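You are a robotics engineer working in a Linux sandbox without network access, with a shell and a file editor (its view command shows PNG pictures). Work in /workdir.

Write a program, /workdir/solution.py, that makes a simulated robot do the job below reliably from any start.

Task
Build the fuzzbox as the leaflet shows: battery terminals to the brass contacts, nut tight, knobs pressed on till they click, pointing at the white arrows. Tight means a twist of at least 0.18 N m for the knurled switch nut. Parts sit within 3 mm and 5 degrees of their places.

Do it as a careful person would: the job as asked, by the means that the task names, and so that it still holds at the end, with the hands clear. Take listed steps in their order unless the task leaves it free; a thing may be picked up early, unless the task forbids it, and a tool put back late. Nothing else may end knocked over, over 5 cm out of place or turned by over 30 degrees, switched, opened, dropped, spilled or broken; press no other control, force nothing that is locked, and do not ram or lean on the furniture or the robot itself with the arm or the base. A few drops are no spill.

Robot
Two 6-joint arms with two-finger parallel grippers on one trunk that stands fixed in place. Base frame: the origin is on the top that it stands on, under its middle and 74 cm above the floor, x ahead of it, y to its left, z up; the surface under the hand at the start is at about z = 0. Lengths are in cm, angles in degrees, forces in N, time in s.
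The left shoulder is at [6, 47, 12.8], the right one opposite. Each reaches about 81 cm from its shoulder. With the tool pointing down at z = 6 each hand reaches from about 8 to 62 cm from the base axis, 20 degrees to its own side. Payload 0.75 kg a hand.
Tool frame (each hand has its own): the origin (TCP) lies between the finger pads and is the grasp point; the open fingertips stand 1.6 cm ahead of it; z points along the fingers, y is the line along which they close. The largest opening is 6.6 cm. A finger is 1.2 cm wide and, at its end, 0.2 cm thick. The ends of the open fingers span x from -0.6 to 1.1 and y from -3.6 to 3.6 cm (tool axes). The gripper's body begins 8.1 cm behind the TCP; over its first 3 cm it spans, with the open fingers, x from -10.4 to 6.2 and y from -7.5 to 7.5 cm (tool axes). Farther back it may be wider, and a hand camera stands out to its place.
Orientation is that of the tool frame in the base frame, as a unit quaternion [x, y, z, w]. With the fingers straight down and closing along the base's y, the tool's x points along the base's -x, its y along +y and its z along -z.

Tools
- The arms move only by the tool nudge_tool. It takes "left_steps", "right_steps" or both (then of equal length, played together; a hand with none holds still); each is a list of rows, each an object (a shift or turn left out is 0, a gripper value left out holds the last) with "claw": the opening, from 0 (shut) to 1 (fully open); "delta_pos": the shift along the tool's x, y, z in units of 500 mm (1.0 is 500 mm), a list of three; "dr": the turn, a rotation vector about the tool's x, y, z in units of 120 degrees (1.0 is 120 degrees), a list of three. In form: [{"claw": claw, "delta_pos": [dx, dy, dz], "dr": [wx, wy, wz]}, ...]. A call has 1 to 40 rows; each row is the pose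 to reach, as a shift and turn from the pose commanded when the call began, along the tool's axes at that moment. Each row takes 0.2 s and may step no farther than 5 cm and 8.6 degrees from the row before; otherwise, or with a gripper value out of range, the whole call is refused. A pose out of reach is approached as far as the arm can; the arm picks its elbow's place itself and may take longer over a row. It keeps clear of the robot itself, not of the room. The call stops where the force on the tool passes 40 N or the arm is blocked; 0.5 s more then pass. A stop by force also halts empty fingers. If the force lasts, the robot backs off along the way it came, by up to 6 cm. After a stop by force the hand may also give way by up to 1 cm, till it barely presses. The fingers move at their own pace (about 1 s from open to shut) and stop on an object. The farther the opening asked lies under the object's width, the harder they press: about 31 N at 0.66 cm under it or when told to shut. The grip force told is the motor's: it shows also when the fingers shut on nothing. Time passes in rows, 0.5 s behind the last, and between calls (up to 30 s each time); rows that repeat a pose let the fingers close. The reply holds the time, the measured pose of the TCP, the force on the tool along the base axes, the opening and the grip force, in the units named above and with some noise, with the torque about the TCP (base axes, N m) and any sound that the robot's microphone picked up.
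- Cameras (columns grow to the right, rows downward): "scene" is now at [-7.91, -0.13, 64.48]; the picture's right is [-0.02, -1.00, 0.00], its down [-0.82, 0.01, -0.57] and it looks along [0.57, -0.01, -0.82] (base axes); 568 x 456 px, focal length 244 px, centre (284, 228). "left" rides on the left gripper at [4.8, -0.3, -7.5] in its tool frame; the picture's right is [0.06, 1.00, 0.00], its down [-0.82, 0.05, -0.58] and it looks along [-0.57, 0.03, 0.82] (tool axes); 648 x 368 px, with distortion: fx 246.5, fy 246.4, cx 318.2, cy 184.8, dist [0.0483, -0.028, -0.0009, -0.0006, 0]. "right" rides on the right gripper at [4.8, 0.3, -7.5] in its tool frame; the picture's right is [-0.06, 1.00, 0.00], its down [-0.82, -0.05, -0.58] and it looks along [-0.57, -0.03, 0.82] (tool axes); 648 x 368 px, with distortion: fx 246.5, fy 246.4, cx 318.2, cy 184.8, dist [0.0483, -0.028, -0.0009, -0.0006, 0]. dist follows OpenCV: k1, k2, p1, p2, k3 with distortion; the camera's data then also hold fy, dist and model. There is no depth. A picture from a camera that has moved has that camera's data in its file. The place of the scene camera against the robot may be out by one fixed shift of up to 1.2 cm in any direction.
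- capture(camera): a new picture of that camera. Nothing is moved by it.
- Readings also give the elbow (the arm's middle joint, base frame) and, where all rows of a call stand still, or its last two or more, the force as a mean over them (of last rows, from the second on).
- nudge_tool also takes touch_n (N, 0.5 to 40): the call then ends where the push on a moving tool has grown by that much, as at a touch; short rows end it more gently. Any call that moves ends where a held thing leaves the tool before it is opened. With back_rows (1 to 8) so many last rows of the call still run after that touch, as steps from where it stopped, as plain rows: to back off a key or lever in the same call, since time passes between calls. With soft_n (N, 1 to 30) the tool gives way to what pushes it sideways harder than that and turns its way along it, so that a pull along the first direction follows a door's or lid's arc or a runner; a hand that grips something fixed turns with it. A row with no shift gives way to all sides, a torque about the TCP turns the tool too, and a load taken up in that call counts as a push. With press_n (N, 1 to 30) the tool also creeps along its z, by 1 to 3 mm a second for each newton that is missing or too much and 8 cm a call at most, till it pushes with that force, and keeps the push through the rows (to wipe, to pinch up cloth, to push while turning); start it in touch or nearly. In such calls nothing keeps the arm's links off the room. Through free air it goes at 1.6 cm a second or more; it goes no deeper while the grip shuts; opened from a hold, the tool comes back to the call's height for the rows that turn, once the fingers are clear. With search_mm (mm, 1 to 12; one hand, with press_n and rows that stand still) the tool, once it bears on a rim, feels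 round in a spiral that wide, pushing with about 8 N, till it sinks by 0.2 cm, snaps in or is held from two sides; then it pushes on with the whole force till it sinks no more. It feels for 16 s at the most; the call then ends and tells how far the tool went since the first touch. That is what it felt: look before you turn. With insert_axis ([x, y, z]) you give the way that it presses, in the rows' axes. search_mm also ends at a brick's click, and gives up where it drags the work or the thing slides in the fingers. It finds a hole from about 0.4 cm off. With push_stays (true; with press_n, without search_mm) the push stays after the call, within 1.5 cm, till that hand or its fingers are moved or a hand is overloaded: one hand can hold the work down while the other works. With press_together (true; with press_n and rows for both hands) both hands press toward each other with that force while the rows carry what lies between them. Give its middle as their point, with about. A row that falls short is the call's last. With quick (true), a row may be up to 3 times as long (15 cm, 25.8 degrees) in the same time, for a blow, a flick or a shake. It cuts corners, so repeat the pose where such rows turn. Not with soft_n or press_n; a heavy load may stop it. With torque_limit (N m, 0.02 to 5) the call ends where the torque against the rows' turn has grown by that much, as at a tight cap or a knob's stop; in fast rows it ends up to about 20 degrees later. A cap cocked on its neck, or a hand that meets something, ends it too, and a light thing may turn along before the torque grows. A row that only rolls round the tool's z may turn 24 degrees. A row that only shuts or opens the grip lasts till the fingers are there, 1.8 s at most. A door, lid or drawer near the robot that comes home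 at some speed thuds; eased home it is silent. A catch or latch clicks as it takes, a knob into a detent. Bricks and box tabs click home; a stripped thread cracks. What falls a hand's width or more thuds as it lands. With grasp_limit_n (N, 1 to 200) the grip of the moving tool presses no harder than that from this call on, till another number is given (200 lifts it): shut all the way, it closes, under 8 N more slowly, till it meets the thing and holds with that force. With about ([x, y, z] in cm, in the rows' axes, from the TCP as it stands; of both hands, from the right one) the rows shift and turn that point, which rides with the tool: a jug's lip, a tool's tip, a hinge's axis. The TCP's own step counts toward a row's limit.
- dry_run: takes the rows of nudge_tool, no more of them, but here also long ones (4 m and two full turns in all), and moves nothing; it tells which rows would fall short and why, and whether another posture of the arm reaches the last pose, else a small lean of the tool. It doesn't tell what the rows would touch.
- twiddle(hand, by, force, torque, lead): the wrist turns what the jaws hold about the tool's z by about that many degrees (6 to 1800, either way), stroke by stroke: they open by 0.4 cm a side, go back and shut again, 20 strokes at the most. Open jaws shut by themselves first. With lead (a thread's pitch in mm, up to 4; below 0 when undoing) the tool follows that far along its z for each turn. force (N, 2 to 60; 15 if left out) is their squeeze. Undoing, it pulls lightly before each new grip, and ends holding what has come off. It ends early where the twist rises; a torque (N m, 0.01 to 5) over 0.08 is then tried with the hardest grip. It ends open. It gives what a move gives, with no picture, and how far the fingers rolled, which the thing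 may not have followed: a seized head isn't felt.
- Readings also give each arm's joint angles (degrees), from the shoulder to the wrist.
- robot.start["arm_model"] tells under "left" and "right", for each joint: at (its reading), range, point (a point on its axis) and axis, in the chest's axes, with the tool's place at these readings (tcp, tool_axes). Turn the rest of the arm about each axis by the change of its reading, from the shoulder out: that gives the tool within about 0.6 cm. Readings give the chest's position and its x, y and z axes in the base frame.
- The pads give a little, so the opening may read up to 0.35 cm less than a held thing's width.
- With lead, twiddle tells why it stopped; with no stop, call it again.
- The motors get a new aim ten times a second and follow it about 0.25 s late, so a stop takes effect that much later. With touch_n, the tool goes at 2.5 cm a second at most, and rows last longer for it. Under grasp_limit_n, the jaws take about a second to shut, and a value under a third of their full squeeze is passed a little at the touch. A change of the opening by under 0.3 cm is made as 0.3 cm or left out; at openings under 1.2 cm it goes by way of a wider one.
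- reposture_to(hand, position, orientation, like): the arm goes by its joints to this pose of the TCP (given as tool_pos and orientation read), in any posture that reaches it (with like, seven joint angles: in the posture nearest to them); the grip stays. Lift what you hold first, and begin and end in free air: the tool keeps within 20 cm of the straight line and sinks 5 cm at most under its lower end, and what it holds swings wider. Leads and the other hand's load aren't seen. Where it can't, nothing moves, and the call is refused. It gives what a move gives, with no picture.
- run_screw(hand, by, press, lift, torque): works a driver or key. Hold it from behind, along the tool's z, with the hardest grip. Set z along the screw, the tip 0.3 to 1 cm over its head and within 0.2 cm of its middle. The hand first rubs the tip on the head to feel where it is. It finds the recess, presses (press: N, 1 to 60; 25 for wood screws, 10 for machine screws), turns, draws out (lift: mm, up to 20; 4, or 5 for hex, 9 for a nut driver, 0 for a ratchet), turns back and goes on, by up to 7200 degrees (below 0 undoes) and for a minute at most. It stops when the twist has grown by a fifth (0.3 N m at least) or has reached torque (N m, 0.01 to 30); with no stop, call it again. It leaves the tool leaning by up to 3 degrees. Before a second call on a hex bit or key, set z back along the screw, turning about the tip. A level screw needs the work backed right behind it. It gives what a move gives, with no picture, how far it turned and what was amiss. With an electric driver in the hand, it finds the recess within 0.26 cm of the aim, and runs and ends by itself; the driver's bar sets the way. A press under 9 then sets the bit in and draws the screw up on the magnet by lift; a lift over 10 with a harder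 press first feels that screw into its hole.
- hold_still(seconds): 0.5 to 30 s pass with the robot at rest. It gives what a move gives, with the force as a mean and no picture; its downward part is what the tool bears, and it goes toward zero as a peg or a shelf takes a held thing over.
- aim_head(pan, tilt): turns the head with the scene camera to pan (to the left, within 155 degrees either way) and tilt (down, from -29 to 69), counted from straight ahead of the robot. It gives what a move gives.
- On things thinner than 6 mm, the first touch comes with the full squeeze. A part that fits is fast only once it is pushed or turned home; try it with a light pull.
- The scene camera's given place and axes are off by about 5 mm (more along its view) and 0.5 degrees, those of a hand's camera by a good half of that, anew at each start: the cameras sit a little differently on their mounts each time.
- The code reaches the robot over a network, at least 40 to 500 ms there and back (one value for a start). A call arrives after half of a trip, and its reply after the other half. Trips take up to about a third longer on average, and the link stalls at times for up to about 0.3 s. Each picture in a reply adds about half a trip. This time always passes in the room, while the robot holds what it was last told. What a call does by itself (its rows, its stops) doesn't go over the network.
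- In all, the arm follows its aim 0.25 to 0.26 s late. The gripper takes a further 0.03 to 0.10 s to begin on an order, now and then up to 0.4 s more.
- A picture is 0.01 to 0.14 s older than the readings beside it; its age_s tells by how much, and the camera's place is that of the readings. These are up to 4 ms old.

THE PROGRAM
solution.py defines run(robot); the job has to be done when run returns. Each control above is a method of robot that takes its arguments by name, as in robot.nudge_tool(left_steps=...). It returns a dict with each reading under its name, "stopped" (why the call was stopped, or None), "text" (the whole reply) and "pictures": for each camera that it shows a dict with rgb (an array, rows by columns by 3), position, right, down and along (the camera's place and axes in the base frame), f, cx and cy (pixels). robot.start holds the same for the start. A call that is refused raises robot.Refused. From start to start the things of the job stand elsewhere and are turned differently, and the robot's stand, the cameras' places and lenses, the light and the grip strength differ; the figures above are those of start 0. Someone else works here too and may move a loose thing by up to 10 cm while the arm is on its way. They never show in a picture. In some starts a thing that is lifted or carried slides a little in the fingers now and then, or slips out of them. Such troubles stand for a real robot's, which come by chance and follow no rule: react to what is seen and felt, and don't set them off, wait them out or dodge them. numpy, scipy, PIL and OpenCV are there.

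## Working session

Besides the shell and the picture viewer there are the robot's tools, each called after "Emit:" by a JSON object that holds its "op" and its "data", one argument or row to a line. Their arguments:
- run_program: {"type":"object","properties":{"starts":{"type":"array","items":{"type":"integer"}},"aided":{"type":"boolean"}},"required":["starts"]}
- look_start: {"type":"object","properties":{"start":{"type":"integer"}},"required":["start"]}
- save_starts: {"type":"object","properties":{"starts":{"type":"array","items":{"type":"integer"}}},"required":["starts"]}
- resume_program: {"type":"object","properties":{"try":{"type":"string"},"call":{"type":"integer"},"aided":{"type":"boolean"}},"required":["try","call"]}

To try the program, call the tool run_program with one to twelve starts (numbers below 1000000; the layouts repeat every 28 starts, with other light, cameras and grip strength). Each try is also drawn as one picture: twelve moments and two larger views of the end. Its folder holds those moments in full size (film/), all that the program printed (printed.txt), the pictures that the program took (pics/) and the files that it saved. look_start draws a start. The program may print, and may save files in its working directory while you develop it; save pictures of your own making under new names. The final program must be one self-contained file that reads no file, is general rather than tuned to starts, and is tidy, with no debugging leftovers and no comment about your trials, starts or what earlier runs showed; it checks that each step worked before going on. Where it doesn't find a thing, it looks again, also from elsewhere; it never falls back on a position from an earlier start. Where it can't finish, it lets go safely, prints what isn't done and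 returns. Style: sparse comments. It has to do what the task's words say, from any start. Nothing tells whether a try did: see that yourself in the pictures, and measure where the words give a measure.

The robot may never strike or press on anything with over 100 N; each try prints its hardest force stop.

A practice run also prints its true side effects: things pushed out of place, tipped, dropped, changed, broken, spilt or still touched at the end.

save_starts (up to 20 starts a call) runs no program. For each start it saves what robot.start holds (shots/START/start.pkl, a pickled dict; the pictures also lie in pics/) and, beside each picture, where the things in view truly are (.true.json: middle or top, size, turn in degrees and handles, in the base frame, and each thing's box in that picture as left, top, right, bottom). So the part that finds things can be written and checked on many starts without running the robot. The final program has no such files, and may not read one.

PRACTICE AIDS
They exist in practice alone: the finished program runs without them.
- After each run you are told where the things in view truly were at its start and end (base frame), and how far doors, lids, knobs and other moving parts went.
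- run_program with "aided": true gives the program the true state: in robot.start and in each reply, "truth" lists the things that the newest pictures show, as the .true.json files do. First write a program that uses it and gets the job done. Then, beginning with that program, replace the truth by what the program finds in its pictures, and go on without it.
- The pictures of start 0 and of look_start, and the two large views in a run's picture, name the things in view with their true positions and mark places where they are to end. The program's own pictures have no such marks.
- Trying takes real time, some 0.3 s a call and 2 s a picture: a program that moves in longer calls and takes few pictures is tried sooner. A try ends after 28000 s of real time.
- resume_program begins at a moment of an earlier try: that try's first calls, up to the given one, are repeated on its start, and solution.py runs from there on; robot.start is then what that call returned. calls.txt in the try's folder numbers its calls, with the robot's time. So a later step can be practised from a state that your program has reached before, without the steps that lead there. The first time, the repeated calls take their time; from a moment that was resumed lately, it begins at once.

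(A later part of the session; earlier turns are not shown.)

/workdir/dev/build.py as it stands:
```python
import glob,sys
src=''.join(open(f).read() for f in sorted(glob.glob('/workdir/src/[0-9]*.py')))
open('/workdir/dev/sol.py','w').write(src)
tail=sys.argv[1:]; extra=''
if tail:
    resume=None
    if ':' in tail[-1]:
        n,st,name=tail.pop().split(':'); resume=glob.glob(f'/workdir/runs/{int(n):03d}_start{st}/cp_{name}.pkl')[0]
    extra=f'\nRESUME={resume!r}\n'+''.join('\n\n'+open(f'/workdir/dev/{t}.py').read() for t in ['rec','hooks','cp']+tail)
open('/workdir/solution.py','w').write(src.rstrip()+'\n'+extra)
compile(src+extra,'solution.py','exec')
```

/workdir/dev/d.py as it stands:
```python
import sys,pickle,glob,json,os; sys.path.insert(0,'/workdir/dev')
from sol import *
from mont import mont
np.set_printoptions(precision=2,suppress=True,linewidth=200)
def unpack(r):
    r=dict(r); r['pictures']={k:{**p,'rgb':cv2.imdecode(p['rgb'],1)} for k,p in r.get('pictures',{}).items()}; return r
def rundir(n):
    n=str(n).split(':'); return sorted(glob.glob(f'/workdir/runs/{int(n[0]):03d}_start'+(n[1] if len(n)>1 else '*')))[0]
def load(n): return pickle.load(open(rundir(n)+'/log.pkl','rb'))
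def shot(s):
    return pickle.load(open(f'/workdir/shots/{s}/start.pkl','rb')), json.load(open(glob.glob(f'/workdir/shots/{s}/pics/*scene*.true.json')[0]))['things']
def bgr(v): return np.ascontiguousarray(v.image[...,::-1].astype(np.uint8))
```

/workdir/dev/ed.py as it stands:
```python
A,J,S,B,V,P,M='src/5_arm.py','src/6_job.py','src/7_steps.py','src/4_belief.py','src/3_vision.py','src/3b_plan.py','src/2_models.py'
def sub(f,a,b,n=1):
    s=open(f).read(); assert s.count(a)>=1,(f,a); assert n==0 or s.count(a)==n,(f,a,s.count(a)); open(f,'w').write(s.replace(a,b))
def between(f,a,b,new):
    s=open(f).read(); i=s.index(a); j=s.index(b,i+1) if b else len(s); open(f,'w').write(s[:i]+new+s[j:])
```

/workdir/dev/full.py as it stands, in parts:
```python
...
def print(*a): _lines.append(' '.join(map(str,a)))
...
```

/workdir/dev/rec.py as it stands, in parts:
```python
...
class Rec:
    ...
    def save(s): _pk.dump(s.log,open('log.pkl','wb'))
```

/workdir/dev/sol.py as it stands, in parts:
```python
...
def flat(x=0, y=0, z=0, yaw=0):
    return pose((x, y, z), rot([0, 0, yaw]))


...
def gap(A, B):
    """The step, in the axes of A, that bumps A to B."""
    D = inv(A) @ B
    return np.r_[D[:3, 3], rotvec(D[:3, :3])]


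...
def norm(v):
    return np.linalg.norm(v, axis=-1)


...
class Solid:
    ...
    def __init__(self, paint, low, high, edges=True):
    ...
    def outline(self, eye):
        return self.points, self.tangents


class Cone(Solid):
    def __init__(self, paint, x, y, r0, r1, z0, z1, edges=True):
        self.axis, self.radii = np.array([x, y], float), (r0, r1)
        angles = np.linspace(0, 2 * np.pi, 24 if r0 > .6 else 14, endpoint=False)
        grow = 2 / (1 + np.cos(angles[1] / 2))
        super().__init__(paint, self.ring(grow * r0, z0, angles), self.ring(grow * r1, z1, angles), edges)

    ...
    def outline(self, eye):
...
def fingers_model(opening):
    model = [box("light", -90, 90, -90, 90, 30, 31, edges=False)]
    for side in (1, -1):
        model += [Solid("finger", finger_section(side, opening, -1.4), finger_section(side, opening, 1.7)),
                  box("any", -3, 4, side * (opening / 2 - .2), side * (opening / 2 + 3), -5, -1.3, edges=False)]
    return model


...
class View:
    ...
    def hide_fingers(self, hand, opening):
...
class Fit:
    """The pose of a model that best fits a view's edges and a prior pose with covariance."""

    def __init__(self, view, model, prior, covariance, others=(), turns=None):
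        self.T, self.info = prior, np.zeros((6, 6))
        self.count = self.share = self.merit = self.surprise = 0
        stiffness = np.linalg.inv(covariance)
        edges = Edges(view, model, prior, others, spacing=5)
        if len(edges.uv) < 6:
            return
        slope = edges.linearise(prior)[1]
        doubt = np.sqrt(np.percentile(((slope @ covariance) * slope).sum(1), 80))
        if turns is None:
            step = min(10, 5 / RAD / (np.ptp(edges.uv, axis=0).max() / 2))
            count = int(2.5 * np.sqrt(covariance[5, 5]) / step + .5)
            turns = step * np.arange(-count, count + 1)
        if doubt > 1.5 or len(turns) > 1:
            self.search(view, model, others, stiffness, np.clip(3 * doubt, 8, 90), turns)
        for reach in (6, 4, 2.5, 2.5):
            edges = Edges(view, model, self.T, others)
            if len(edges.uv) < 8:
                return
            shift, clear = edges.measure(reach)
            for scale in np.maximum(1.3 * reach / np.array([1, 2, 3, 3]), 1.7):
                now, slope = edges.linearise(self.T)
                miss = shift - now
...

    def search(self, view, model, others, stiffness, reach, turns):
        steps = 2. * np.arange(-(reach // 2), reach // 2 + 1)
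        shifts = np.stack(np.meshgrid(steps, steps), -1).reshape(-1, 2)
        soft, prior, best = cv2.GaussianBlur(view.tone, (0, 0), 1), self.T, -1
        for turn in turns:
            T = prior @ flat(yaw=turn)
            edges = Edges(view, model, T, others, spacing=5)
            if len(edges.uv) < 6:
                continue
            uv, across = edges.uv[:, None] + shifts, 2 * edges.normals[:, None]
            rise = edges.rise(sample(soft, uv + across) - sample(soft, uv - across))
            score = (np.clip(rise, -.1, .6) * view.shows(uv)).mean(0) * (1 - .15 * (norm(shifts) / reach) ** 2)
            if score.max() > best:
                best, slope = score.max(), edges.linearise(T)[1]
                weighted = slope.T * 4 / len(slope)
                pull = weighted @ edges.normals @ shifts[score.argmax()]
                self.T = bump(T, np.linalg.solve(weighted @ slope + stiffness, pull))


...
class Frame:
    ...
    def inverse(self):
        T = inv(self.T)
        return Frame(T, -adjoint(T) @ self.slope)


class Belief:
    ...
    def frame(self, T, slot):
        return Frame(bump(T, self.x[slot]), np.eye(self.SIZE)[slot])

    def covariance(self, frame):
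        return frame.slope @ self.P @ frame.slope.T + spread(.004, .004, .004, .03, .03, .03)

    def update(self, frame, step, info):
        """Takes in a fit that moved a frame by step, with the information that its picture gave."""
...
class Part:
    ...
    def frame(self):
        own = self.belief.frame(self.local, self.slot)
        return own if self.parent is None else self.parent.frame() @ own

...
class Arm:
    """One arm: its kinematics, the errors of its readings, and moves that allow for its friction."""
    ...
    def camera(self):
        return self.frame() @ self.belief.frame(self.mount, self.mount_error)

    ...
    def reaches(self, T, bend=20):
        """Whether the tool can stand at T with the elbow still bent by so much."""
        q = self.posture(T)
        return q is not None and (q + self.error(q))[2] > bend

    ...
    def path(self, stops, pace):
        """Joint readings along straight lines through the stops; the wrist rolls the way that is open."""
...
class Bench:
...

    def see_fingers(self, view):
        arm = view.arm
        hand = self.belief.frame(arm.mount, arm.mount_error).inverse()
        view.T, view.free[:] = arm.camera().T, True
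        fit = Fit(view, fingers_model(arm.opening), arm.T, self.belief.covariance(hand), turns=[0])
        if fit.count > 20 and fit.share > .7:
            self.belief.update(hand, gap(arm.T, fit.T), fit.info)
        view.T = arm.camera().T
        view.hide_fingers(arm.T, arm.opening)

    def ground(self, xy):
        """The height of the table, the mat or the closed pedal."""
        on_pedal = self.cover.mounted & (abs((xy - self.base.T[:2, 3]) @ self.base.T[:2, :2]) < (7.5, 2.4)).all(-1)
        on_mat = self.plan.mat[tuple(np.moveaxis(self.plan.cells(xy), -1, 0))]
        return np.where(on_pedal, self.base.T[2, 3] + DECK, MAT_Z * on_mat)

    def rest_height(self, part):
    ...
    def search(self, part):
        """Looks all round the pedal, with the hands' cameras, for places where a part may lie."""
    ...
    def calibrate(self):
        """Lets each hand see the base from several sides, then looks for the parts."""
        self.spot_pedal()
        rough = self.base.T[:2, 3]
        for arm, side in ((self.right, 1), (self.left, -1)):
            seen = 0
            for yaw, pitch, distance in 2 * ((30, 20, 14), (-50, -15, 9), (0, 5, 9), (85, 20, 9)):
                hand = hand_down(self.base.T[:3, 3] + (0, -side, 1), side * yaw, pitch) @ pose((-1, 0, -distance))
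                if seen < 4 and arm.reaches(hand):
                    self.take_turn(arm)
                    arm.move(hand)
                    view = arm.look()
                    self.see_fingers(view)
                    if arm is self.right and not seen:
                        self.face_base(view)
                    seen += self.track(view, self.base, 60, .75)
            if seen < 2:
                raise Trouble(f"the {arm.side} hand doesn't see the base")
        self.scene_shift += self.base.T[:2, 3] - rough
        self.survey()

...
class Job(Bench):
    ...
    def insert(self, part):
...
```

```bash
cd /workdir && cat src/7_steps.py
```

```text
# ---------------------------------------------------------------- the job

NUT_GAP, STROKE, TIGHT, TRIES = 4, 300, .3, 8


class Job(Bench):
    def __init__(self, robot):
        super().__init__(robot)
        self.turned, self.setbacks, self.rng = 0., 0, np.random.default_rng(0)

    # ---- picking

    def hand_for(self, part, height, grasp=None):
        """Where the hand is when its part is this high above its seat."""
        return raised(self.base.T @ part.seat, height) @ (inv(part.relative) if grasp is None else grasp)

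    def at_seat(self, part):
        return norm(self.offset(part)[:3]) < .8

    def room_to_take(self, part, hold, hand):
        floor = min(MAT_Z, part.corners()[:, 2].min())
        return min(self.clearance(T, hold.opening, part, self.at_seat(part), floor) for T in (hand, backed(hand, 2)))

    def plan_grasp(self, part):
        """The arm, hold and grasp that serve both for taking the part and for putting it on its seat."""
        options, nearer = [], self.nearer_arm(part.T[:3, 3])
        hold = part.holds[-1 if part.upset else 0]
        for yaw, lean, arm in product(range(0, 360, 15) if part.round else (0, 180), hold.leans, self.arms):
            grasp = hold.grasp(yaw, lean)
            here, there = part.T @ grasp, self.hand_for(part, 0, grasp)
            if part is self.nut:
                there = self.hand_for(part, 0, flat(yaw=-arm.wrist_roll(there)) @ grasp)
            rolls = [arm.wrist_roll(here), arm.wrist_roll(there)]
            wound = (norm(rolls) / 170) ** 2 + part.round * max(0, abs(rolls[1]) - 135) / 8
            variety = self.rng.random() * self.setbacks / 3
            options.append((abs(lean) / 10 + wound + (arm is not nearer) + variety, arm, grasp, here, there))
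        least, best = np.inf, None
        for cost, arm, grasp, here, there in sorted(options, key=lambda option: option[0]):
            if cost >= least or tilt(part.T) > 45:
                break
            room = min(self.room_to_take(part, hold, here), self.clearance(there, hold.opening, part, True))
            cost += 6 * max(0, 1 - room) ** 2
            top = raised(there, BUTTON_TOP + 1 - part.seat[2, 3])
            if room > .1 and cost < least and all(arm.reaches(T) for T in (top, raised(here, 4), there, here)):
                least, best = cost, (arm, hold, grasp)
        return best

    def turn_options(self, part):
        """Holds and grasps for a part as it lies, each with a roll to leave it in; the nearest to upright first."""
        options, spins, up = [], [0], part.T[2, :3]
        if part.round:
            spins = -np.arctan2(up[0], up[1]) / RAD + np.arange(0, 180, 30 if abs(up[2]) > .8 else 180)
        rolls = [(side * roll, roll) for roll in (0, 15, 30, 45, 90, 104) for side in (1, -1)
                 if roll < 50 or tilt(part.T) > 150]
        for spin in (flat(yaw=spin) for spin in spins):
            lying = np.arctan2(*(part.T @ spin)[2, 1:3]) / RAD
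            goals = [(grounded(part, pose(R=rot([roll, 0, 0])) @ inv(spin) @ flat(z=-part.size[2] / 2), MAT_Z), cost)
                     for roll, cost in rolls + [(lying, 300)]]
            for hold in [*part.holds, *part.spare_holds]:
                for grasp in (spin @ hold.grasp(yaw, lean) for yaw in (0, 180) for lean in hold.leans):
                    here = part.T @ grasp
                    room = self.room_to_take(part, hold, here) if tilt(here) > 125 else -1
                    for goal, cost in goals if room > .1 else []:
                        height = min(apply(T, BODY)[:, 2].min() - MAT_Z for T in (here, goal @ grasp))
                        cost += 30 * max(0, 1 - room) + 15 * max(0, 2.5 - height) - (tilt(here) + tilt(goal @ grasp)) / 20
                        if height > .7 and apply(goal @ grasp, gripper_points(hold.wide))[:, 2].min() > MAT_Z + .1:
                            options.append((cost, hold, grasp, goal))
        return [option[1:] for option in sorted(options, key=lambda option: option[0])]

    def plan_turn(self, part):
        """The arm, hold, grasp and goal that leave a part on a free place, and as near upright as can be."""
        places = [(T, 4 * max(0, 4.5 - room) + norm(T[:2, 3] - part.T[:2, 3]) / 8)
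                  for T, room in self.plan.free_places(part) if room > 1]
        for hold, grasp, goal in self.turn_options(part):
            here = part.T @ grasp
            for arm in sorted(self.arms, key=lambda arm: norm(here[:3, 3] - arm.pivots[0])):
                if arm.reaches(here) and arm.reaches(raised(here, 6)):
                    costs = [cost + norm(gap(here, T @ goal @ grasp)[3:]) / 40 for T, cost in places]
                    for i in np.argsort(costs)[:60]:
                        there = places[i][0] @ goal @ grasp
                        if (all(self.clearance(T, hold.wide, part) > 1 and arm.reaches(T) for T in (there, backed(there, 6)))
                                and arm.reaches(raised(there, 7))):
                            return arm, hold, grasp, places[i][0] @ goal

    def find(self, part):
        """Finds a loose part: where it was, on its seat, where it shows from above, or anywhere round the pedal."""
        if part.upset and part in self.knobs:  # they look alike, so any loose one may be the one that fell
            for knob in self.knobs:
                knob.upset = True
        if part.local is not None and not part.upset and self.recognise(part):
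            return
        if part.upset and part.round and self.find_on_seat(part):
            return
        self.survey()
        if part.local is not None:
            rough = part.T
            for way in (self.examine, self.recognise) if part.upset else (self.recognise, self.examine):
                self.lay(part, rough[:2, 3], heading(rough))
                if way(part):
                    return
        part.lose()
        for xy in self.search(part):
            self.lay(part, xy, 0)
            if self.examine(part):
                return
            part.lose()
        part.upset = True
        raise Trouble(f"the {part.name} is not in sight")

    def find_on_seat(self, part):
        part.put(part.seat, spread(.3, .3, .6, 5, 5, 5), self.base)
        for yaw in (30, -30):
            top = apply(part.T, (0, 0, part.size[2]))
            view = self.look_at(self.nearer_arm(top), top, 8, yaw)
            if not self.locate_pedal(view):
                self.find_pedal(view.arm)
            elif self.track(view, part, 25, .7):
                return True
        part.lose()

    def take(self, part, arm, hold, grasp):
        """Closes a hand on a part where it lies."""
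        self.travel(arm, backed(part.T @ grasp, min(3.5, part.size[2] - hold.point[2] + 1.8)), opening=hold.opening)
        self.expect(arm.look(), part, .5)
        arm.reach(backed(part.T @ grasp, 1.1), across=.2, along=.4, tries=2)
        arm.reach(part.T @ grasp)
        self.expect(arm.look(), part, .4)
        held = inv(arm.T) @ part.T
        if part.parent is None:
            part.origin = part.T
        arm.grip(0)
        if not hold.least < arm.opening < hold.width + .5:
            arm.grip(hold.opening)
            raise Trouble(f"the {part.name} is not in the hand")
        held[1, 3] -= apply(held, hold.point)[1]
        part.put(held, np.zeros((6, 6)), arm)
        part.hold, arm.clicked = hold, False
        self.may_have_slid(part)

    def expect(self, view, part, share):
        if self.track(view, part, share=share):
            return
        part.loosen(spread(.4, .4, .2, 2, 2, 3))
        if not self.track(view, part, 30, .7):
            part.lose()
            raise Trouble(f"the {part.name} is not where it was")

    def pick(self, part, arm, hold, grasp):
        lift = 2 + (part.entry if norm(self.offset(part)[:3]) < 3 else 0)
        self.take(part, arm, hold, grasp)
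        arm.move(raised(arm.T, lift))
        self.check_hold(part)

    def fetch(self, part):
        """Picks a part up fit for its seat; one that lies badly is first set straight, or its neighbour moved."""
        for _ in range(5):
            if part.parent is None:
                self.find(part)
            plan = self.plan_grasp(part)
            if plan:
                return self.pick(part, *plan)
            if not self.set_straight(part):
                self.move_neighbour(part)
        raise Trouble(f"the {part.name} doesn't come to lie upright")

    def set_straight(self, part):
        self.plan = self.overview()
        plan = self.plan_turn(part)
        if plan:
            self.pick(part, *plan[:3])
            part.origin = plan[3]
            self.put_down(part)
        return bool(plan)

    def move_neighbour(self, part):
        loose = [other for other in self.known(but=part)[1:] if other.parent is None]
        for other in sorted(loose, key=lambda other: other.distance(part.vertices()).min())[:1]:
            self.find(other)
            if self.set_straight(other):
                return
        raise Trouble(f"no way to take the {part.name}")

    def put_down(self, part):
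        arm = part.parent
        there = part.origin @ inv(part.relative)
        if self.at_seat(part) or norm(gap(arm.T, there) / [1, 1, 9, 10, 10, 10]) > 1:
            self.travel(arm, raised(there, 2.5))
        arm.move(raised(there, .6), sinking=True)
        arm.move(there, touching=True)
        under = np.sign(arm.T[2, 1]) * (abs(arm.T[2, 1]) > .5)
        borne = under and tilt(part.T) < 60
        arm.grip(part.hold.wide if under else part.hold.opening)
        part.lose()
        part.upset = True
        if borne:  # it rests on the lower finger, which has to be tipped for it to slide off
            tip = pose((0, -under * arm.opening / 2, 1.7))
            tipped = arm.T @ tip @ pose(R=rot([25 * under, 0, 0])) @ inv(tip)
            arm.move(tipped, pose(-3 * unit(arm.T[:3, 2] * [1, 1, 0])) @ tipped)
        arm.move(backed(arm.T, 6))

    def may_have_slid(self, part, far=1):
        A = adjoint(inv(pose(PAD)) @ part.relative)
        part.loosen(A @ spread(.12 * far, .04, .12 * far, .7, 2.5 * far, 3 if part.round else .7) @ A.T)

    def check_hold(self, part):
        """Sees how a part sits in the hand; gives the view."""
        arm = part.parent
        if arm.opening < part.hold.least:
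            raise Trouble(f"the {part.name} has slipped out")
        view = arm.look()
        for far in (1, 4):
            self.may_have_slid(part, far)
            if self.track(view, part, 16, .36) and apply(part.relative, part.hold.point)[2] < PAD[2] + .65:
                return view
        raise Trouble(f"the {part.name} sits badly in the hand")

    # ---- placing

    def offset(self, part):
        return gap(self.base.T @ part.seat, part.T)

    def lookout(self, part):
        """A pose above the seat from which the hand sees the pedal past its load."""
        arm, low = part.parent, self.hand_for(part, part.entry)
        above = next(self.safe_levels(arm, low, low))
        if not part.long:
            return above
        shifts = [pose(self.base.T[:3, :3] @ (x, y, 0)) @ above for x in (-2, 2, 0) for y in (7, -7)]
        return min(shifts, key=lambda T: norm(T[:3, 3] - arm.pivots[0]) + 100 * (T[0, 3] < 18 or not arm.reaches(T)))

    def bring(self, part):
        arm = part.parent
        self.travel(arm, self.lookout(part))
        if not self.locate_pedal(self.check_hold(part)):
            self.find_pedal(arm.twin)
            self.travel(arm, self.lookout(part))
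            if not self.locate_pedal(self.check_hold(part)):
                raise Trouble("the pedal is not in sight")
        low = self.hand_for(part, part.entry)
        arm.move(next(self.safe_levels(arm, low, low)))

    def sink(self, part, floor):
        """Takes a held part down in short steps, till it bears on something."""
        arm, height = part.parent, self.offset(part)[2]
        while height > floor:
            height = max(floor, height - .5)
            arm.move(self.hand_for(part, height), touching=True, pushes=(0, 0))
            if arm.force[2] > 8 or self.offset(part)[2] > height + .4:
                return

    def lower(self, part):
        """Sets a held part on its seat, rubbing it to and fro where it catches; tells whether it got there."""
        arm, floor = part.parent, .55 if part in self.knobs else -.6
        arm.reach(self.hand_for(part, part.entry + .45), across=.08, along=.25)
        self.sink(part, floor)
        for side, y in (-1, 0), (1, .18), (-1, -.18), (1, .36), (-1, -.36):
            height = self.offset(part)[2]
            if height < part.slack - .1:
                break
            hand = self.hand_for(part, height - .1)
            sweep = [pose(self.base.T[:3, :3] @ (side * x, y, 0)) @ hand for x in (0, .15, .3, .15, 0, -.15, -.3, -.15, 0)]
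            arm.move(*sweep, touching=True)
            if self.offset(part)[2] < height - .15:
                self.sink(part, floor)
        if part in self.knobs and arm.clicked:
            return True
        self.may_have_shifted()
        self.track_pedal(self.check_hold(part))
        miss = self.offset(part)
        return miss[2] < part.slack and norm(miss[3:5]) < (6 if part.round else 3.5)

    def insert(self, part):
        arm = part.parent
        arm.move(self.hand_for(part, part.entry + 1), sinking=True)
        for _ in range(3):
            view = self.check_hold(part)
            if not self.track_pedal(view) and self.cover.mounted and not self.locate_pedal(view):
                raise Trouble("the pedal is not in sight")
            if self.lower(part):
                return
            arm.move(raised(arm.T, part.entry + .9 - self.offset(part)[2]))
        raise Trouble(f"the {part.name} doesn't go in")

    def let_go(self, part):
        """Leaves a part on the pedal and takes the hand up."""
        arm, local = part.parent, inv(self.base.T) @ part.T
        arm.grip(part.hold.opening)
        part.put(local, spread(.1, .1, .15, 2, 2, 2), self.base)
        part.mounted |= part in self.knobs and arm.clicked
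        arm.move(raised(arm.T, 3.5))
        self.may_have_shifted(.05)
        return arm.look()

    def confirm(self, view, part):
        """Checks that a part sits in its place, and takes it as a piece of the pedal from then on."""
        self.track_pedal(view)
        if not self.track(view, part):
            part.lose()
            part.upset = True
            raise Trouble(f"the {part.name} is not on the pedal")
        miss, (height, slant) = self.offset(part), (.6, 8) if part.round else (part.slack + .15, 4)
        if norm(miss[:2]) > .4 or miss[2] > height or norm(miss[3:5]) > slant:
            raise Trouble(f"the {part.name} sits askew")
        if part.long:
            self.may_have_shifted()
            part.put(part.seat, spread(.03, .03, .03, .15, .1, .2), self.base)
        part.mounted = part not in self.knobs
        self.track_pedal(view)

    def present(self, part):
        """Brings a part, from wherever it is, down onto its seat."""
        self.fetch(part)
        if part is self.nut:
            part.seat = part.seat @ flat(yaw=-part.parent.wrist_roll(self.hand_for(part, 0)))
        self.bring(part)
        self.insert(part)

    def mount(self, part):
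        self.present(part)
        self.confirm(self.let_go(part), part)

    def press_with_tips(self, arm, part):
        """Pushes a part onto its seat with shut fingertips, ever harder, up to about 30 N or till it clicks."""
        tips = pose(apply(self.base.T @ part.seat, (0, 0, part.size[2])), arm.T[:3, :3]) @ pose((-.37, 0, -1.7))
        arm.move(raised(tips, 1.7), opening=0)
        arm.reach(raised(tips, .9))
        arm.clicked = False
        for push in (1.4, 2, 2.6, 3.1):
            if not arm.pulse(tips, push) or arm.clicked:
                break
        missed = arm.T[2, 3] < tips[2, 3] - .5
        arm.move(raised(tips, 3.5), opening=part.hold.opening)
        if missed:
            raise Trouble(f"the fingertips miss the {part.name}")
        return arm.look()

    def press_battery(self):
        """The battery sits tight between its contacts and the tray's end, and has to be pushed down."""
        top = apply(self.battery.T, (0, 0, self.battery.size[2]))
        arm = self.busy or self.nearer_arm(top)
        if not self.locate_pedal(self.look_at(arm, top, 6, heading(arm.T) - 180)):
            self.find_pedal(arm)
        view = self.press_with_tips(arm, self.battery)
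        self.battery.put(self.battery.seat, spread(.1, .1, .3, 2, 2, 2), self.base)
        if not (self.locate_pedal(view) and self.track(view, self.battery)) or self.offset(self.battery)[2] > .4:
            raise Trouble("the battery is not down in its tray")

    # ---- the nut

    def steady(self, arm):
        """Sets shut fingertips on the far end of the cover, so that the pedal can't spin."""
        if not self.locate_pedal(self.look_at(arm, apply(self.base.T, (-3, 0, DECK)), 8, heading(self.base.T))):
            self.find_pedal(arm)
        tips = self.base.T @ hand_down((-7, -1.3, DECK), -8, 55) @ pose((-.87, 0, -1.7))
        arm.move(raised(tips, 3), opening=0)
        arm.reach(raised(tips, .8))
        self.hold_down(arm, tips)
        if abs(arm.T[2, 3] - tips[2, 3]) > .5:
            raise Trouble("the hand misses the cover")
        self.busy = None

    def hold_down(self, arm, tips):
        arm.move(raised(tips, -.2), touching=True, pushes=(0, .5, 1, 1.5))

    def switch(self):
        return apply(self.base.T, (SWITCH, 0, DECK))

    def round_nut(self, arm, roll, height, inset=0.):
        """The hand's pose round the switch, with the fingertips this high above the cover."""
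        return hand_down(self.switch() + (0, 0, height + 1.7), arm.outward(self.switch()) + roll) @ pose((-inset, 0, 0))

    def regrip_nut(self, arm, inset):
        """Winds the wrist back and grips the nut, this far from the wrist's axis toward the middle of the pads."""
        arm.grip(NUT_GAP)
        arm.roll(arm.wrist_roll(arm.T) - STROKE / 2)
        if arm.adrift:
            arm.resync()
        if not self.locate_pedal(arm.look()):
            raise Trouble("the pedal is not in sight")
        height = .45 + .7 * max(0, THREAD - PITCH * self.turned / 360)
        arm.reach(self.round_nut(arm, STROKE / 2, height, inset), across=.13, along=.2)
        arm.grip(0)
        self.check_nut(arm)

    def check_nut(self, arm):
        if abs(arm.opening - 2.6) > .22:
            raise Trouble("the nut is not between the fingers")

    def run_down(self, arm):
        """Turns the nut stroke by stroke, till it meets resistance."""
        for _ in range(15):
            self.regrip_nut(arm, .1)
            far_to_go = self.turned + 2 * STROKE < 360 * THREAD / PITCH
            if self.turned < 3 * STROKE:
                arm.move(raised(arm.T, -.15), touching=True)
            stopped = arm.roll(STROKE, 20 if far_to_go else 10, torque_limit=.14)
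            self.check_nut(arm)
            self.turned += STROKE / 2 - arm.wrist_roll(arm.T)
            if stopped:
                return
        raise Trouble("the nut doesn't take the thread")

    def snug_up(self, arm):
        """Turns the nut by a few degrees at a time; tells whether it got tight."""
        self.regrip_nut(arm, .25)
        twists = [0]
        while min(twists[-2:]) < TIGHT and arm.wrist_roll(arm.T) > STROKE / 2 - 70:
            arm.roll(8 if twists[-1] < .12 else 4 if twists[-1] < TIGHT else 2)
            self.check_nut(arm)
            twists.append(arm.twist)
        return min(twists[-2:]) >= TIGHT

    def tighten(self):
        arm = self.nearer_arm(self.switch())
        self.steady(arm.twin)
        self.travel(arm, self.round_nut(arm, 0, 2.6), opening=NUT_GAP)
        self.may_have_shifted()
        if not self.locate_pedal(arm.look()):
            raise Trouble("the pedal is not in sight")
        arm.reach(self.round_nut(arm, 0, 1))
        for _ in range(4):
            self.run_down(arm)
            self.hold_down(arm.twin, arm.twin.T)
            if self.snug_up(arm):
                break
        else:
            raise Trouble("the nut doesn't get tight")
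        self.empty(arm)
        self.empty(arm.twin)
        self.park(arm.twin)
        self.nut.put(flat(SWITCH, 0, DECK), spread(.03, .03, .3, .3, .3, 1), self.base)
        view = self.look_at(arm, self.switch(), 8, 0)
        if self.locate_pedal(view) and self.track(view, self.nut) and self.nut.relative[2, 3] > DECK + .65:
            raise Trouble("the nut binds before it is down")

    # ---- the knobs

    def press_in_grip(self, knob):
        """Pushes a knob down ever harder, keeping it pointed at its arrow, till it clicks or slides in the grip."""
        arm, push = knob.parent, 0
        start, shaft, height, held = arm.T, pose(knob.T[:3, 3]), self.offset(knob)[2], knob.relative[2, 3]
        for _ in range(14):
            if arm.clicked or push > 3 or knob.relative[2, 3] < held - .2:
                return
            askew = self.offset(knob)[5]
            turn = wrap(heading(arm.T) - heading(start)) - askew * (abs(askew) > .6)
            hand = shaft @ flat(yaw=turn) @ inv(shaft) @ start
            if abs(askew) < 1.3:
                push += .6
                arm.pulse(raised(hand, -height), push)
            else:
                arm.move(raised(hand, -height * (push > 0)), touching=True)
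            if not arm.clicked:
                self.track_pedal(self.check_hold(knob))

    def regrip_knob(self, knob):
        plan = self.plan_grasp(knob)
        if not plan:
            raise Trouble("no way to take the knob")
        self.take(knob, *plan)

    def press_on(self, knob):
        if knob.mounted:
            return
        if knob.parent is self.base and self.at_seat(knob):
            self.regrip_knob(knob)
        else:
            self.present(knob)
        arm = knob.parent
        self.press_in_grip(knob)
        view = self.let_go(knob)
        if not arm.clicked:
            self.confirm(view, knob)
            view = self.press_with_tips(arm, knob)
        knob.mounted = True
        self.track_pedal(view)
        self.track(view, knob)

    def sees_pointer(self, view, knob):
        knob.loosen(spread(.05, .05, .05, .5, .5, 4))
        return self.track(view, knob, 16, .36) and pointer_slant(view, knob.T) is not None

    def turn_knob(self, knob):
        """Turns a knob on its shaft, in small steps, till its line meets the arrow."""
        self.regrip_knob(knob)
        arm, way = knob.parent, np.sign(self.offset(knob)[5])
        for _ in range(12):
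            view = arm.look()
            if not (self.sees_pointer(view, knob) and self.locate_pedal(view)) or way * self.offset(knob)[5] < .6:
                break
            arm.roll(way * np.clip(abs(self.offset(knob)[5]), 1.5, 6))
        self.let_go(knob)

    def point_knobs(self):
        """Looks where the knobs point, and turns those that miss their arrows."""
        unchecked = set(self.knobs)
        for look, yaw in enumerate((0, 25, -25) * 3):
            middle = apply(self.base.T, (SHAFTS[1], 0, DECK + 1.8))
            view = self.look_at(self.busy or self.nearer_arm(middle), middle, 4, heading(self.base.T) + 90 + yaw)
            seen = [knob for knob in self.knobs
                    if knob in unchecked and self.locate_pedal(view) and self.sees_pointer(view, knob)]
            for knob in seen:
                if abs(self.offset(knob)[5]) < 2 + look / 6:
                    unchecked.remove(knob)
                else:
                    self.turn_knob(knob)
            if not unchecked:
                return
        raise Trouble("a knob doesn't point at its arrow")

    # ---- the whole

    def empty(self, arm):
        part = self.held_by(arm)
        if part:
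            arm.read(self.robot.hold_still(seconds=1))
        if part and arm.opening < part.hold.least:
            part.lose()
            part.upset = True
        elif part and self.at_seat(part):
            self.let_go(part)
        elif part:
            self.put_down(part)
        elif self.clearance(arm.T, arm.opening) < .5:
            if arm.opening > .5:
                arm.grip(min(FULLY_OPEN, arm.opening + 1.4))
            arm.move(backed(arm.T, 3))

    def clear_hands(self):
        """Empties the hands and takes them away."""
        for step, arm in product((self.empty, self.park), self.arms):
            for _ in range(3):
                with suppress(Trouble, self.robot.Refused):
                    step(arm)
                    break

    def attempt(self, step, *parts):
        for self.setbacks in range(TRIES):
            try:
                return step(*parts)
            except (Trouble, self.robot.Refused, np.linalg.LinAlgError):
                if self.setbacks == TRIES - 1:
                    raise
                self.clear_hands()

    def steps(self):
        return [("finding the pedal's base", self.calibrate),
                ("setting the battery in", self.mount, self.battery),
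                ("pressing the battery down", self.press_battery),
                ("fitting the circuit board", self.mount, self.board),
                ("fitting the cover", self.mount, self.cover),
                ("setting the nut on", self.mount, self.nut),
                ("tightening the nut", self.tighten),
                *[(f"pressing knob {i} on", self.press_on, knob) for i, knob in enumerate(self.knobs, 1)],
                ("pointing the knobs at the arrows", self.point_knobs)]


def run(robot):
    job = Job(robot)
    steps = job.steps()
    try:
        while steps:
            job.attempt(*steps[0][1:])
            steps.pop(0)
    except Exception as error:
        print(f"Stopped: {error}. Not done: {', '.join(step[0] for step in steps)}.")
    job.clear_hands()
```

```bash
cd /workdir && cat > tmp/fcache.py <<'EOF'
import sys; sys.path.insert(0,'/workdir/dev')
from d import *
by={}
for f in sorted(glob.glob('runs/*/log.pkl')):
    s=int(f.split('start')[1].split('/')[0]); n=int(f.split('/')[1][:3])
    if n>=30 and os.path.getsize(f)>3e6: by[s]=f
out={}
for s,f in sorted(by.items()):
    L=pickle.load(open(f,'rb')); calls=[e for e in L if e['name']!='note']
    st=calls[0]['reply']
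    if 'arm_model' not in st: print('skip',f); continue
    caps={side:[e['reply'] for e in calls[1:32] if e['name']=='capture' and side in e['reply']['pictures']][:4] for side in('left','right')}
    out[s]=(st,caps)
pickle.dump(out,open('tmp/fcache.pkl','wb')); print(len(out),sorted(out))
EOF
timeout 500 python3 tmp/fcache.py
python3 - <<'EOF'
import sys; sys.path.insert(0,'dev')
from ed import *
sub(V,"def __init__(self, view, model, prior, covariance, others=(), turns=None):","def __init__(self, view, model, prior, covariance, others=(), turns=None, lifts=(0,)):")
sub(V,"""        if doubt > 1.5 or len(turns) > 1:
            self.search(view, model, others, stiffness, np.clip(3 * doubt, 8, 90), turns)""","""        starts = [prior @ flat(z=lift, yaw=turn) for turn, lift in product(turns, lifts)]
        if doubt > 1.5 or len(starts) > 1:
            self.search(view, model, others, stiffness, np.clip(3 * doubt, 8, 90), starts)""")
sub(V,"def search(self, view, model, others, stiffness, reach, turns):","def search(self, view, model, others, stiffness, reach, starts):")
sub(V,"""        soft, prior, best = cv2.GaussianBlur(view.tone, (0, 0), 1), self.T, -1
        for turn in turns:
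            T = prior @ flat(yaw=turn)
""","""        soft, best = cv2.GaussianBlur(view.tone, (0, 0), 1), -1
        for T in starts:
""")
EOF
python3 dev/build.py >/dev/null; ls -la dev/sol.py
cat > tmp/ftest.py <<'EOF'
import sys; sys.path.insert(0,'/workdir/dev')
from d import *
C=pickle.load(open('tmp/fcache.pkl','rb'))
class R: pass
res={'old':[], 'new':[]}
for s,(st,caps) in C.items():
    r=R(); r.start=unpack(st)
    for side in('left','right'):
        b=Belief(); arm=Arm(r,side,b)
        for k,rep in enumerate(caps[side]):
            view=View(unpack(rep)['pictures'][side]); view.T=arm.camera().T
            hand=b.frame(arm.mount,arm.mount_error).inverse()
            for name,lifts in(('old',(0,)),('new',np.linspace(-.9,.9,10))):
                f=Fit(view,fingers_model(6.59),arm.T,b.covariance(hand),turns=[0],lifts=lifts)
                res[name].append((s,side=='left',k,f.count,f.share,f.surprise,*gap(arm.T,f.T)))
for name in res:
    a=np.array(res[name],float); np.save(f'tmp/f_{name}.npy',a)
    print(name,len(a),'share hist',np.histogram(a[:,4],[0,.5,.6,.7,.8,.85,.9,.95,1.01])[0],'su',np.histogram(a[:,5],[0,1,2,3,4,5,9])[0])
    print(a[(a[:,4]<.88)&((a[:,4]>.7)|(name=='new'))])
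EOF
timeout 560 python3 tmp/ftest.py
```

```text
45 [0, 1, 3, 5, 6, 7, 8, 9, 10, 12, 13, 14, 15, 16, 17, 18, 19, 20, 21, 22, 23, 56, 57, 58, 59, 60, 61, 62, 63, 64, 65, 66, 67, 72, 73, 74, 75, 76, 77, 78, 79, 80, 81, 82, 83]
-rw-r--r-- 1 agent agent 96002 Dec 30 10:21 dev/sol.pyTraceback (most recent call last):
  File "/workdir/tmp/ftest.py", line 9, in <module>
    b=Belief(); arm=Arm(r,side,b)
                    ~~~^^^^^^^^^^
  File "/workdir/dev/sol.py", line 853, in __init__
    self.mount = inv(self.read_pose(start)) @ camera_pose(start["pictures"][side])
                                                          ~~~~~~~~~~~~~~~~~^^^^^^
KeyError: 'left'
```

```bash
cd /workdir && sed -i "s/    r=R(); r.start=unpack(st)/    if len(st['pictures'])<3: continue\n    r=R(); r.start=unpack(st)/" tmp/ftest.py && timeout 560 python3 tmp/ftest.py; grep -n lifts dev/sol.py | head -3
```

```text
old 304 share hist [  0   8  49   6   6  14  24 197] su [ 33 166  73  23   6   3]
[[ 8.    0.    2.   53.    0.77  3.13  0.43 -0.28 -0.49  0.16  0.22 -0.15]
 [12.    0.    0.   55.    0.85  1.89 -0.11  0.33  0.16 -0.12  0.04 -0.22]
 [14.    0.    2.   55.    0.83  1.38  0.09  0.07  0.33 -0.03 -0.07  0.08]
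 [18.    0.    0.   58.    0.88  1.49  0.12  0.06 -0.35 -0.06  0.01 -0.12]
 [19.    1.    3.   46.    0.72  3.2  -0.13 -0.57  0.01  0.34 -0.02 -0.41]
 [21.    1.    2.   58.    0.88  1.67  0.33 -0.06 -0.13  0.04 -0.04  0.15]
 [23.    1.    2.   56.    0.86  1.23  0.2  -0.13  0.08  0.08 -0.12  0.05]
 [56.    0.    3.   45.    0.7   1.18 -0.08 -0.02 -0.26  0.13  0.05 -0.08]
 [57.    0.    3.   50.    0.78  3.02 -0.64 -0.13  0.09  0.14 -0.03 -0.09]
 [61.    0.    2.   54.    0.84  2.06 -0.37  0.11  0.28 -0.03 -0.06  0.05]
 [64.    0.    0.   50.    0.77  1.79  0.28 -0.21 -0.02  0.01 -0.01 -0.23]
 [64.    0.    2.   58.    0.87  1.62  0.27 -0.2  -0.03  0.13 -0.07  0.04]
 [66.    0.    0.   57.    0.88  1.35 -0.2  -0.2  -0.1   0.07 -0.04 -0.01]
 [67.    0.    0.   57.    0.85  1.5  -0.1  -0.2  -0.23 -0.03 -0.06 -0.2 ]
 [72.    0.    3.   60.    0.87  2.45  0.35  0.09 -0.47  0.03  0.15 -0.03]
 [73.    1.    0.   56.    0.82  5.25 -0.11  0.08 -0.6   0.48  0.06 -1.34]
 [73.    1.    1.   54.    0.79  5.22 -0.12  0.08 -0.6   0.41  0.14 -1.34]
 [73.    1.    2.   55.    0.81  5.02 -0.12  0.09 -0.59  0.5   0.1  -1.24]
 [77.    0.    0.   55.    0.83  1.44  0.06  0.07 -0.35  0.02 -0.01 -0.16]
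 [81.    0.    2.   55.    0.87  1.36  0.    0.01  0.35 -0.09 -0.08 -0.04]]
new 304 share hist [  0   1   5   3   5  19  34 237] su [ 33 159  77  31   3   1]
[[ 8.    0.    0.   56.    0.81  3.13  0.44 -0.29 -0.5   0.04 -0.04 -0.24]
 [12.    0.    0.   55.    0.85  1.89 -0.11  0.33  0.16 -0.12  0.04 -0.22]
 [13.    1.    0.   42.    0.65  3.18  0.6  -0.22 -0.09 -0.05 -0.01  0.38]
 [13.    1.    1.   41.    0.62  3.21  0.57 -0.19  0.01 -0.06 -0.    0.5 ]
 [13.    1.    2.   35.    0.53  2.74  0.51 -0.19 -0.02 -0.01  0.01 -0.35]
 [13.    1.    3.   42.    0.65  3.16  0.59 -0.22 -0.08 -0.13  0.1   0.34]
 [14.    0.    2.   54.    0.83  1.41  0.09  0.07  0.33 -0.02 -0.11  0.1 ]
 [18.    0.    0.   58.    0.88  1.49  0.12  0.06 -0.35 -0.06  0.01 -0.12]
 [21.    1.    2.   58.    0.88  1.67  0.33 -0.06 -0.13  0.04 -0.04  0.15]
 [23.    1.    2.   56.    0.86  1.23  0.2  -0.13  0.08  0.08 -0.12  0.05]
 [23.    0.    2.   55.    0.8   3.36  0.62 -0.01 -0.42 -0.11  0.25  0.1 ]
 [56.    0.    3.   44.    0.69  1.19 -0.08 -0.02 -0.26  0.13  0.05 -0.09]
 [57.    0.    3.   52.    0.79  6.08 -0.3   0.19 -0.86 -0.48 -0.04  1.4 ]
 [58.    1.    2.   59.    0.87  2.39  0.23 -0.24 -0.44  0.05  0.14  0.23]
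 [61.    0.    2.   54.    0.84  2.06 -0.37  0.11  0.28 -0.03 -0.06  0.06]
 [64.    0.    0.   51.    0.78  1.79  0.28 -0.21 -0.02  0.01 -0.01 -0.24]
 [64.    0.    2.   58.    0.87  1.69  0.27 -0.2  -0.03  0.15 -0.1   0.12]
 [66.    0.    0.   57.    0.88  1.35 -0.2  -0.2  -0.1   0.07 -0.04 -0.01]
 [67.    0.    0.   57.    0.85  1.5  -0.1  -0.2  -0.23 -0.03 -0.06 -0.2 ]
 [72.    0.    3.   60.    0.87  2.45  0.35  0.09 -0.47  0.03  0.15 -0.03]
 [77.    0.    0.   55.    0.83  1.44  0.06  0.07 -0.35  0.02 -0.   -0.16]
 [81.    0.    2.   55.    0.87  1.36  0.    0.01  0.35 -0.09 -0.08 -0.05]
 [83.    1.    2.   43.    0.64  3.39  0.45  0.13 -0.58 -0.21 -0.11  0.4 ]]
462:    def __init__(self, view, model, prior, covariance, others=(), turns=None, lifts=(0,)):
475:        starts = [prior @ flat(z=lift, yaw=turn) for turn, lift in product(turns, lifts)]
```

```bash
cd /workdir && cat > tmp/ftest.py <<'EOF'
import sys,time; sys.path.insert(0,'/workdir/dev')
from d import *
C=pickle.load(open('tmp/fcache.pkl','rb'))
class R: pass
res=[]; t0=time.time()
for s,(st,caps) in C.items():
    if len(st['pictures'])<3: continue
    r=R(); r.start=unpack(st)
    for side in('left','right'):
        b=Belief(); arm=Arm(r,side,b)
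        for k,rep in enumerate(caps[side]):
            view=View(unpack(rep)['pictures'][side]); view.T=arm.camera().T
            hand=b.frame(arm.mount,arm.mount_error).inverse()
            for z in np.linspace(-.8,.8,9):
                f=Fit(view,fingers_model(6.59),arm.T,b.covariance(hand),turns=[0],lifts=[z])
                res.append((s,side=='left',k,z,f.count,f.share,f.surprise,f.merit,*gap(arm.T,f.T)))
a=np.array(res,float); np.save('tmp/f_all.npy',a); print((time.time()-t0)/len(a))
EOF
timeout 560 python3 tmp/ftest.py
cat > tmp/fan.py <<'EOF'
import numpy as np
np.set_printoptions(precision=2,suppress=True,linewidth=200)
a=np.load('tmp/f_all.npy').reshape(-1,4,9,14)
for name,idx in (('all',range(9)),('5',[0,2,4,6,8]),('3',[2,4,6])):
    b=a[:,:,idx]; sc=b[...,7]-.5*b[...,6]**2
    best=np.take_along_axis(b,sc.argmax(2)[...,None,None],2)[:,:,0]
    ref=best[np.arange(len(best)),best[...,5].argmax(1)]
    err=np.linalg.norm(best[...,8:11]-ref[:,None,8:11],axis=-1)
    print(name,'share',np.histogram(best[...,5],[0,.5,.6,.7,.8,.85,.9,.95,1.01])[0],'err',np.histogram(err,[0,.02,.05,.1,.2,9])[0],'min ref share',np.sort(ref[:,5])[:4])
    print(np.c_[best[err>.07][:,[0,1,2,4,5,6,8,9,10]],err[err>.07]])
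print(ref[:,8:11].mean(0),ref[:,8:11].std(0),np.sort(ref[:,6])[-5:])
EOF
python3 tmp/fan.py
```

```text
0.02038543588585324
all share [  0   0   3   4   5  20  33 239] err [299   2   0   0   3] min ref share [0.97 0.97 0.98 0.98]
[[83.    1.    0.   42.    0.63  3.38  0.45  0.14 -0.56  0.37]
 [83.    1.    2.   43.    0.64  3.39  0.45  0.13 -0.58  0.35]
 [83.    1.    3.   43.    0.63  3.11  0.41 -0.12 -0.45  0.49]]
5 share [  0   0   3   4   5  20  33 239] err [299   2   0   0   3] min ref share [0.97 0.97 0.98 0.98]
[[83.    1.    0.   42.    0.63  3.38  0.45  0.14 -0.56  0.37]
 [83.    1.    2.   43.    0.64  3.39  0.45  0.13 -0.58  0.35]
 [83.    1.    3.   43.    0.63  3.11  0.41 -0.12 -0.45  0.49]]
3 share [  0   3   8   4   4  19  34 232] err [296   3   0   2   3] min ref share [0.65 0.66 0.97 0.97]
[[ 8.    0.    0.   39.    0.59  3.22  0.36 -0.39 -0.25  0.27]
 [13.    1.    1.   41.    0.62  3.21  0.57 -0.19  0.01  0.11]
 [13.    1.    2.   35.    0.53  2.71  0.51 -0.19 -0.01  0.12]
 [59.    1.    1.   43.    0.64  2.44  0.31 -0.08 -0.33  0.32]
 [78.    1.    2.   39.    0.58  2.6   0.29 -0.15 -0.47  0.3 ]]
[ 0.02 -0.07 -0.16] [0.25 0.19 0.28] [3.33 3.41 3.47 3.49 3.51]
```

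```bash
cd /workdir && python3 - <<'EOF'
import sys; sys.path.insert(0,'dev')
from ed import *
sub(V,"turns=None, lifts=(0,)):","turns=None, lift=0):")
sub(V,"""        starts = [prior @ flat(z=lift, yaw=turn) for turn, lift in product(turns, lifts)]
        if doubt > 1.5 or len(starts) > 1:
""","""        if doubt > 1.5 or len(turns) > 1:
            starts = [prior @ flat(z=lift, yaw=turn) for turn in turns]
""")
between(J,"    def see_fingers(self, view):","    def ground(self",'''    def see_fingers(self, view):
        """Measures how the camera sits on its hand, from several guesses, as a facet may pass for a finger's outline."""
        arm = view.arm
        hand = self.belief.frame(arm.mount, arm.mount_error).inverse()
        view.T, view.free[:] = arm.camera().T, True
        fits = [Fit(view, fingers_model(arm.opening), arm.T, self.belief.covariance(hand), turns=[0], lift=lift)
                for lift in np.linspace(-.8, .8, 5)]
        fit = max(fits, key=lambda fit: fit.merit - fit.surprise ** 2 / 2)
        plain = fit.count > 40 and fit.share > .85 and fit.surprise < 5
        if plain:
            self.belief.update(hand, gap(arm.T, fit.T), fit.info)
        view.T = arm.camera().T
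        view.hide_fingers(arm.T, arm.opening)
        return plain

''')
sub(J,"            seen = 0\n","            seen = measured = 0\n")
sub(J,"if seen < 4 and arm.reaches(hand):","if (seen < 4 or not measured) and arm.reaches(hand):")
sub(J,"                    self.see_fingers(view)\n","                    measured += self.see_fingers(view)\n")
EOF
grep -n "see_fingers\|Fit(" src/*.py dev/*.py | grep -v "^dev/sol.py" | cut -c1-150; python3 dev/build.py full; cat > tmp/fing2.py <<'EOF'
import sys; sys.path.insert(0,'/workdir/dev')
from d import *
C=pickle.load(open('tmp/fcache.pkl','rb'))
class R: pass
for s,(st,caps) in C.items():
    if len(st['pictures'])<3: continue
    r=R(); r.start=unpack(st); j=Job(r); out=[]
    for arm in j.arms:
        ok=[]
        for rep in caps[arm.side]:
            view=View(unpack(rep)['pictures'][arm.side]); view.arm=arm; arm.opening=6.59
            ok.append(int(j.see_fingers(view)))
        out.append((ok,j.belief.x[arm.mount_error]))
    if any(sum(o[0])<4 for o in out) or s==73: print(s,*out)
EOF
timeout 500 python3 tmp/fing2.py
```

```text
src/3b_plan.py:182:            fit = Fit(view, self.part.model, T, covariance + between_views, self.others, [0])
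src/3b_plan.py:184:        merit = sum(Fit(view, self.part.model, T, between_views, self.others, [0]).merit for view in self.views)
src/6_job.py:87:        return Fit(view, part.model, part.T, covariance, self.scene(but=part), turns)
src/6_job.py:127:    def see_fingers(self, view):
src/6_job.py:132:        fits = [Fit(view, fingers_model(arm.opening), arm.T, self.belief.covariance(hand), turns=[0], lift=lift)
src/6_job.py:346:                    measured += self.see_fingers(view)
dev/vis.py:163:    T=T0 if start is None else start; prior=np.linalg.inv(cov); r=Fit()
8 ([1, 1, 1, 1], array([-0.08, -0.41, -0.15, -0.15,  0.29,  0.04])) ([0, 1, 1, 1], array([ 0.34,  0.03,  0.64, -0.2 , -0.14,  0.18]))
12 ([1, 1, 1, 1], array([ 0.4 ,  0.21,  0.55, -0.15,  0.4 , -0.06])) ([0, 1, 1, 1], array([-0.29, -0.  , -0.19, -0.07, -0.26,  0.13]))
13 ([1, 1, 0, 1], array([ 0.22,  0.3 ,  0.74, -0.3 ,  0.31,  0.03])) ([1, 1, 1, 1], array([-0.05, -0.29,  0.26, -0.09, -0.05,  0.11]))
14 ([1, 1, 1, 1], array([-0.29, -0.02,  0.53, -0.21,  0.31, -0.23])) ([1, 1, 0, 1], array([-0.07,  0.26, -0.22, -0.09,  0.03, -0.06]))
23 ([1, 1, 1, 1], array([ 0.07,  0.22,  0.05, -0.02,  0.28, -0.05])) ([1, 1, 0, 1], array([ 0.04,  0.24,  0.7 , -0.11,  0.04, -0.22]))
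56 ([1, 1, 1, 1], array([ 0.4 , -0.25,  0.32, -0.01,  0.57,  0.16])) ([1, 1, 1, 0], array([ 0.02, -0.2 ,  0.15,  0.02, -0.02,  0.27]))
57 ([1, 1, 1, 1], array([ 0.08, -0.29,  0.62,  0.03,  0.28, -0.04])) ([1, 1, 1, 0], array([ 0.07, -0.45, -0.43,  0.19,  0.1 ,  0.1 ]))
64 ([1, 1, 1, 1], array([ 0.18,  0.2 , -0.35,  0.05,  0.26,  0.15])) ([0, 1, 1, 1], array([ 0.24,  0.2 ,  0.17, -0.06, -0.09,  0.18]))
73 ([1, 1, 1, 1], array([-0.37, -0.2 , -0.51, -0.08, -0.01, -0.03])) ([1, 1, 1, 1], array([-0.07,  0.15,  0.35,  0.03, -0.21,  0.16]))
77 ([1, 1, 1, 1], array([ 0.14, -0.23, -0.27, -0.14,  0.23, -0.12])) ([0, 1, 1, 1], array([-0.05, -0.16,  0.32, -0.12, -0.09,  0.17]))
83 ([0, 1, 1, 1], array([-0.07, -0.09,  1.04, -0.18,  0.15,  0.01])) ([1, 1, 1, 1], array([ 0.11, -0.15, -0.16, -0.03, -0.08, -0.03]))
```

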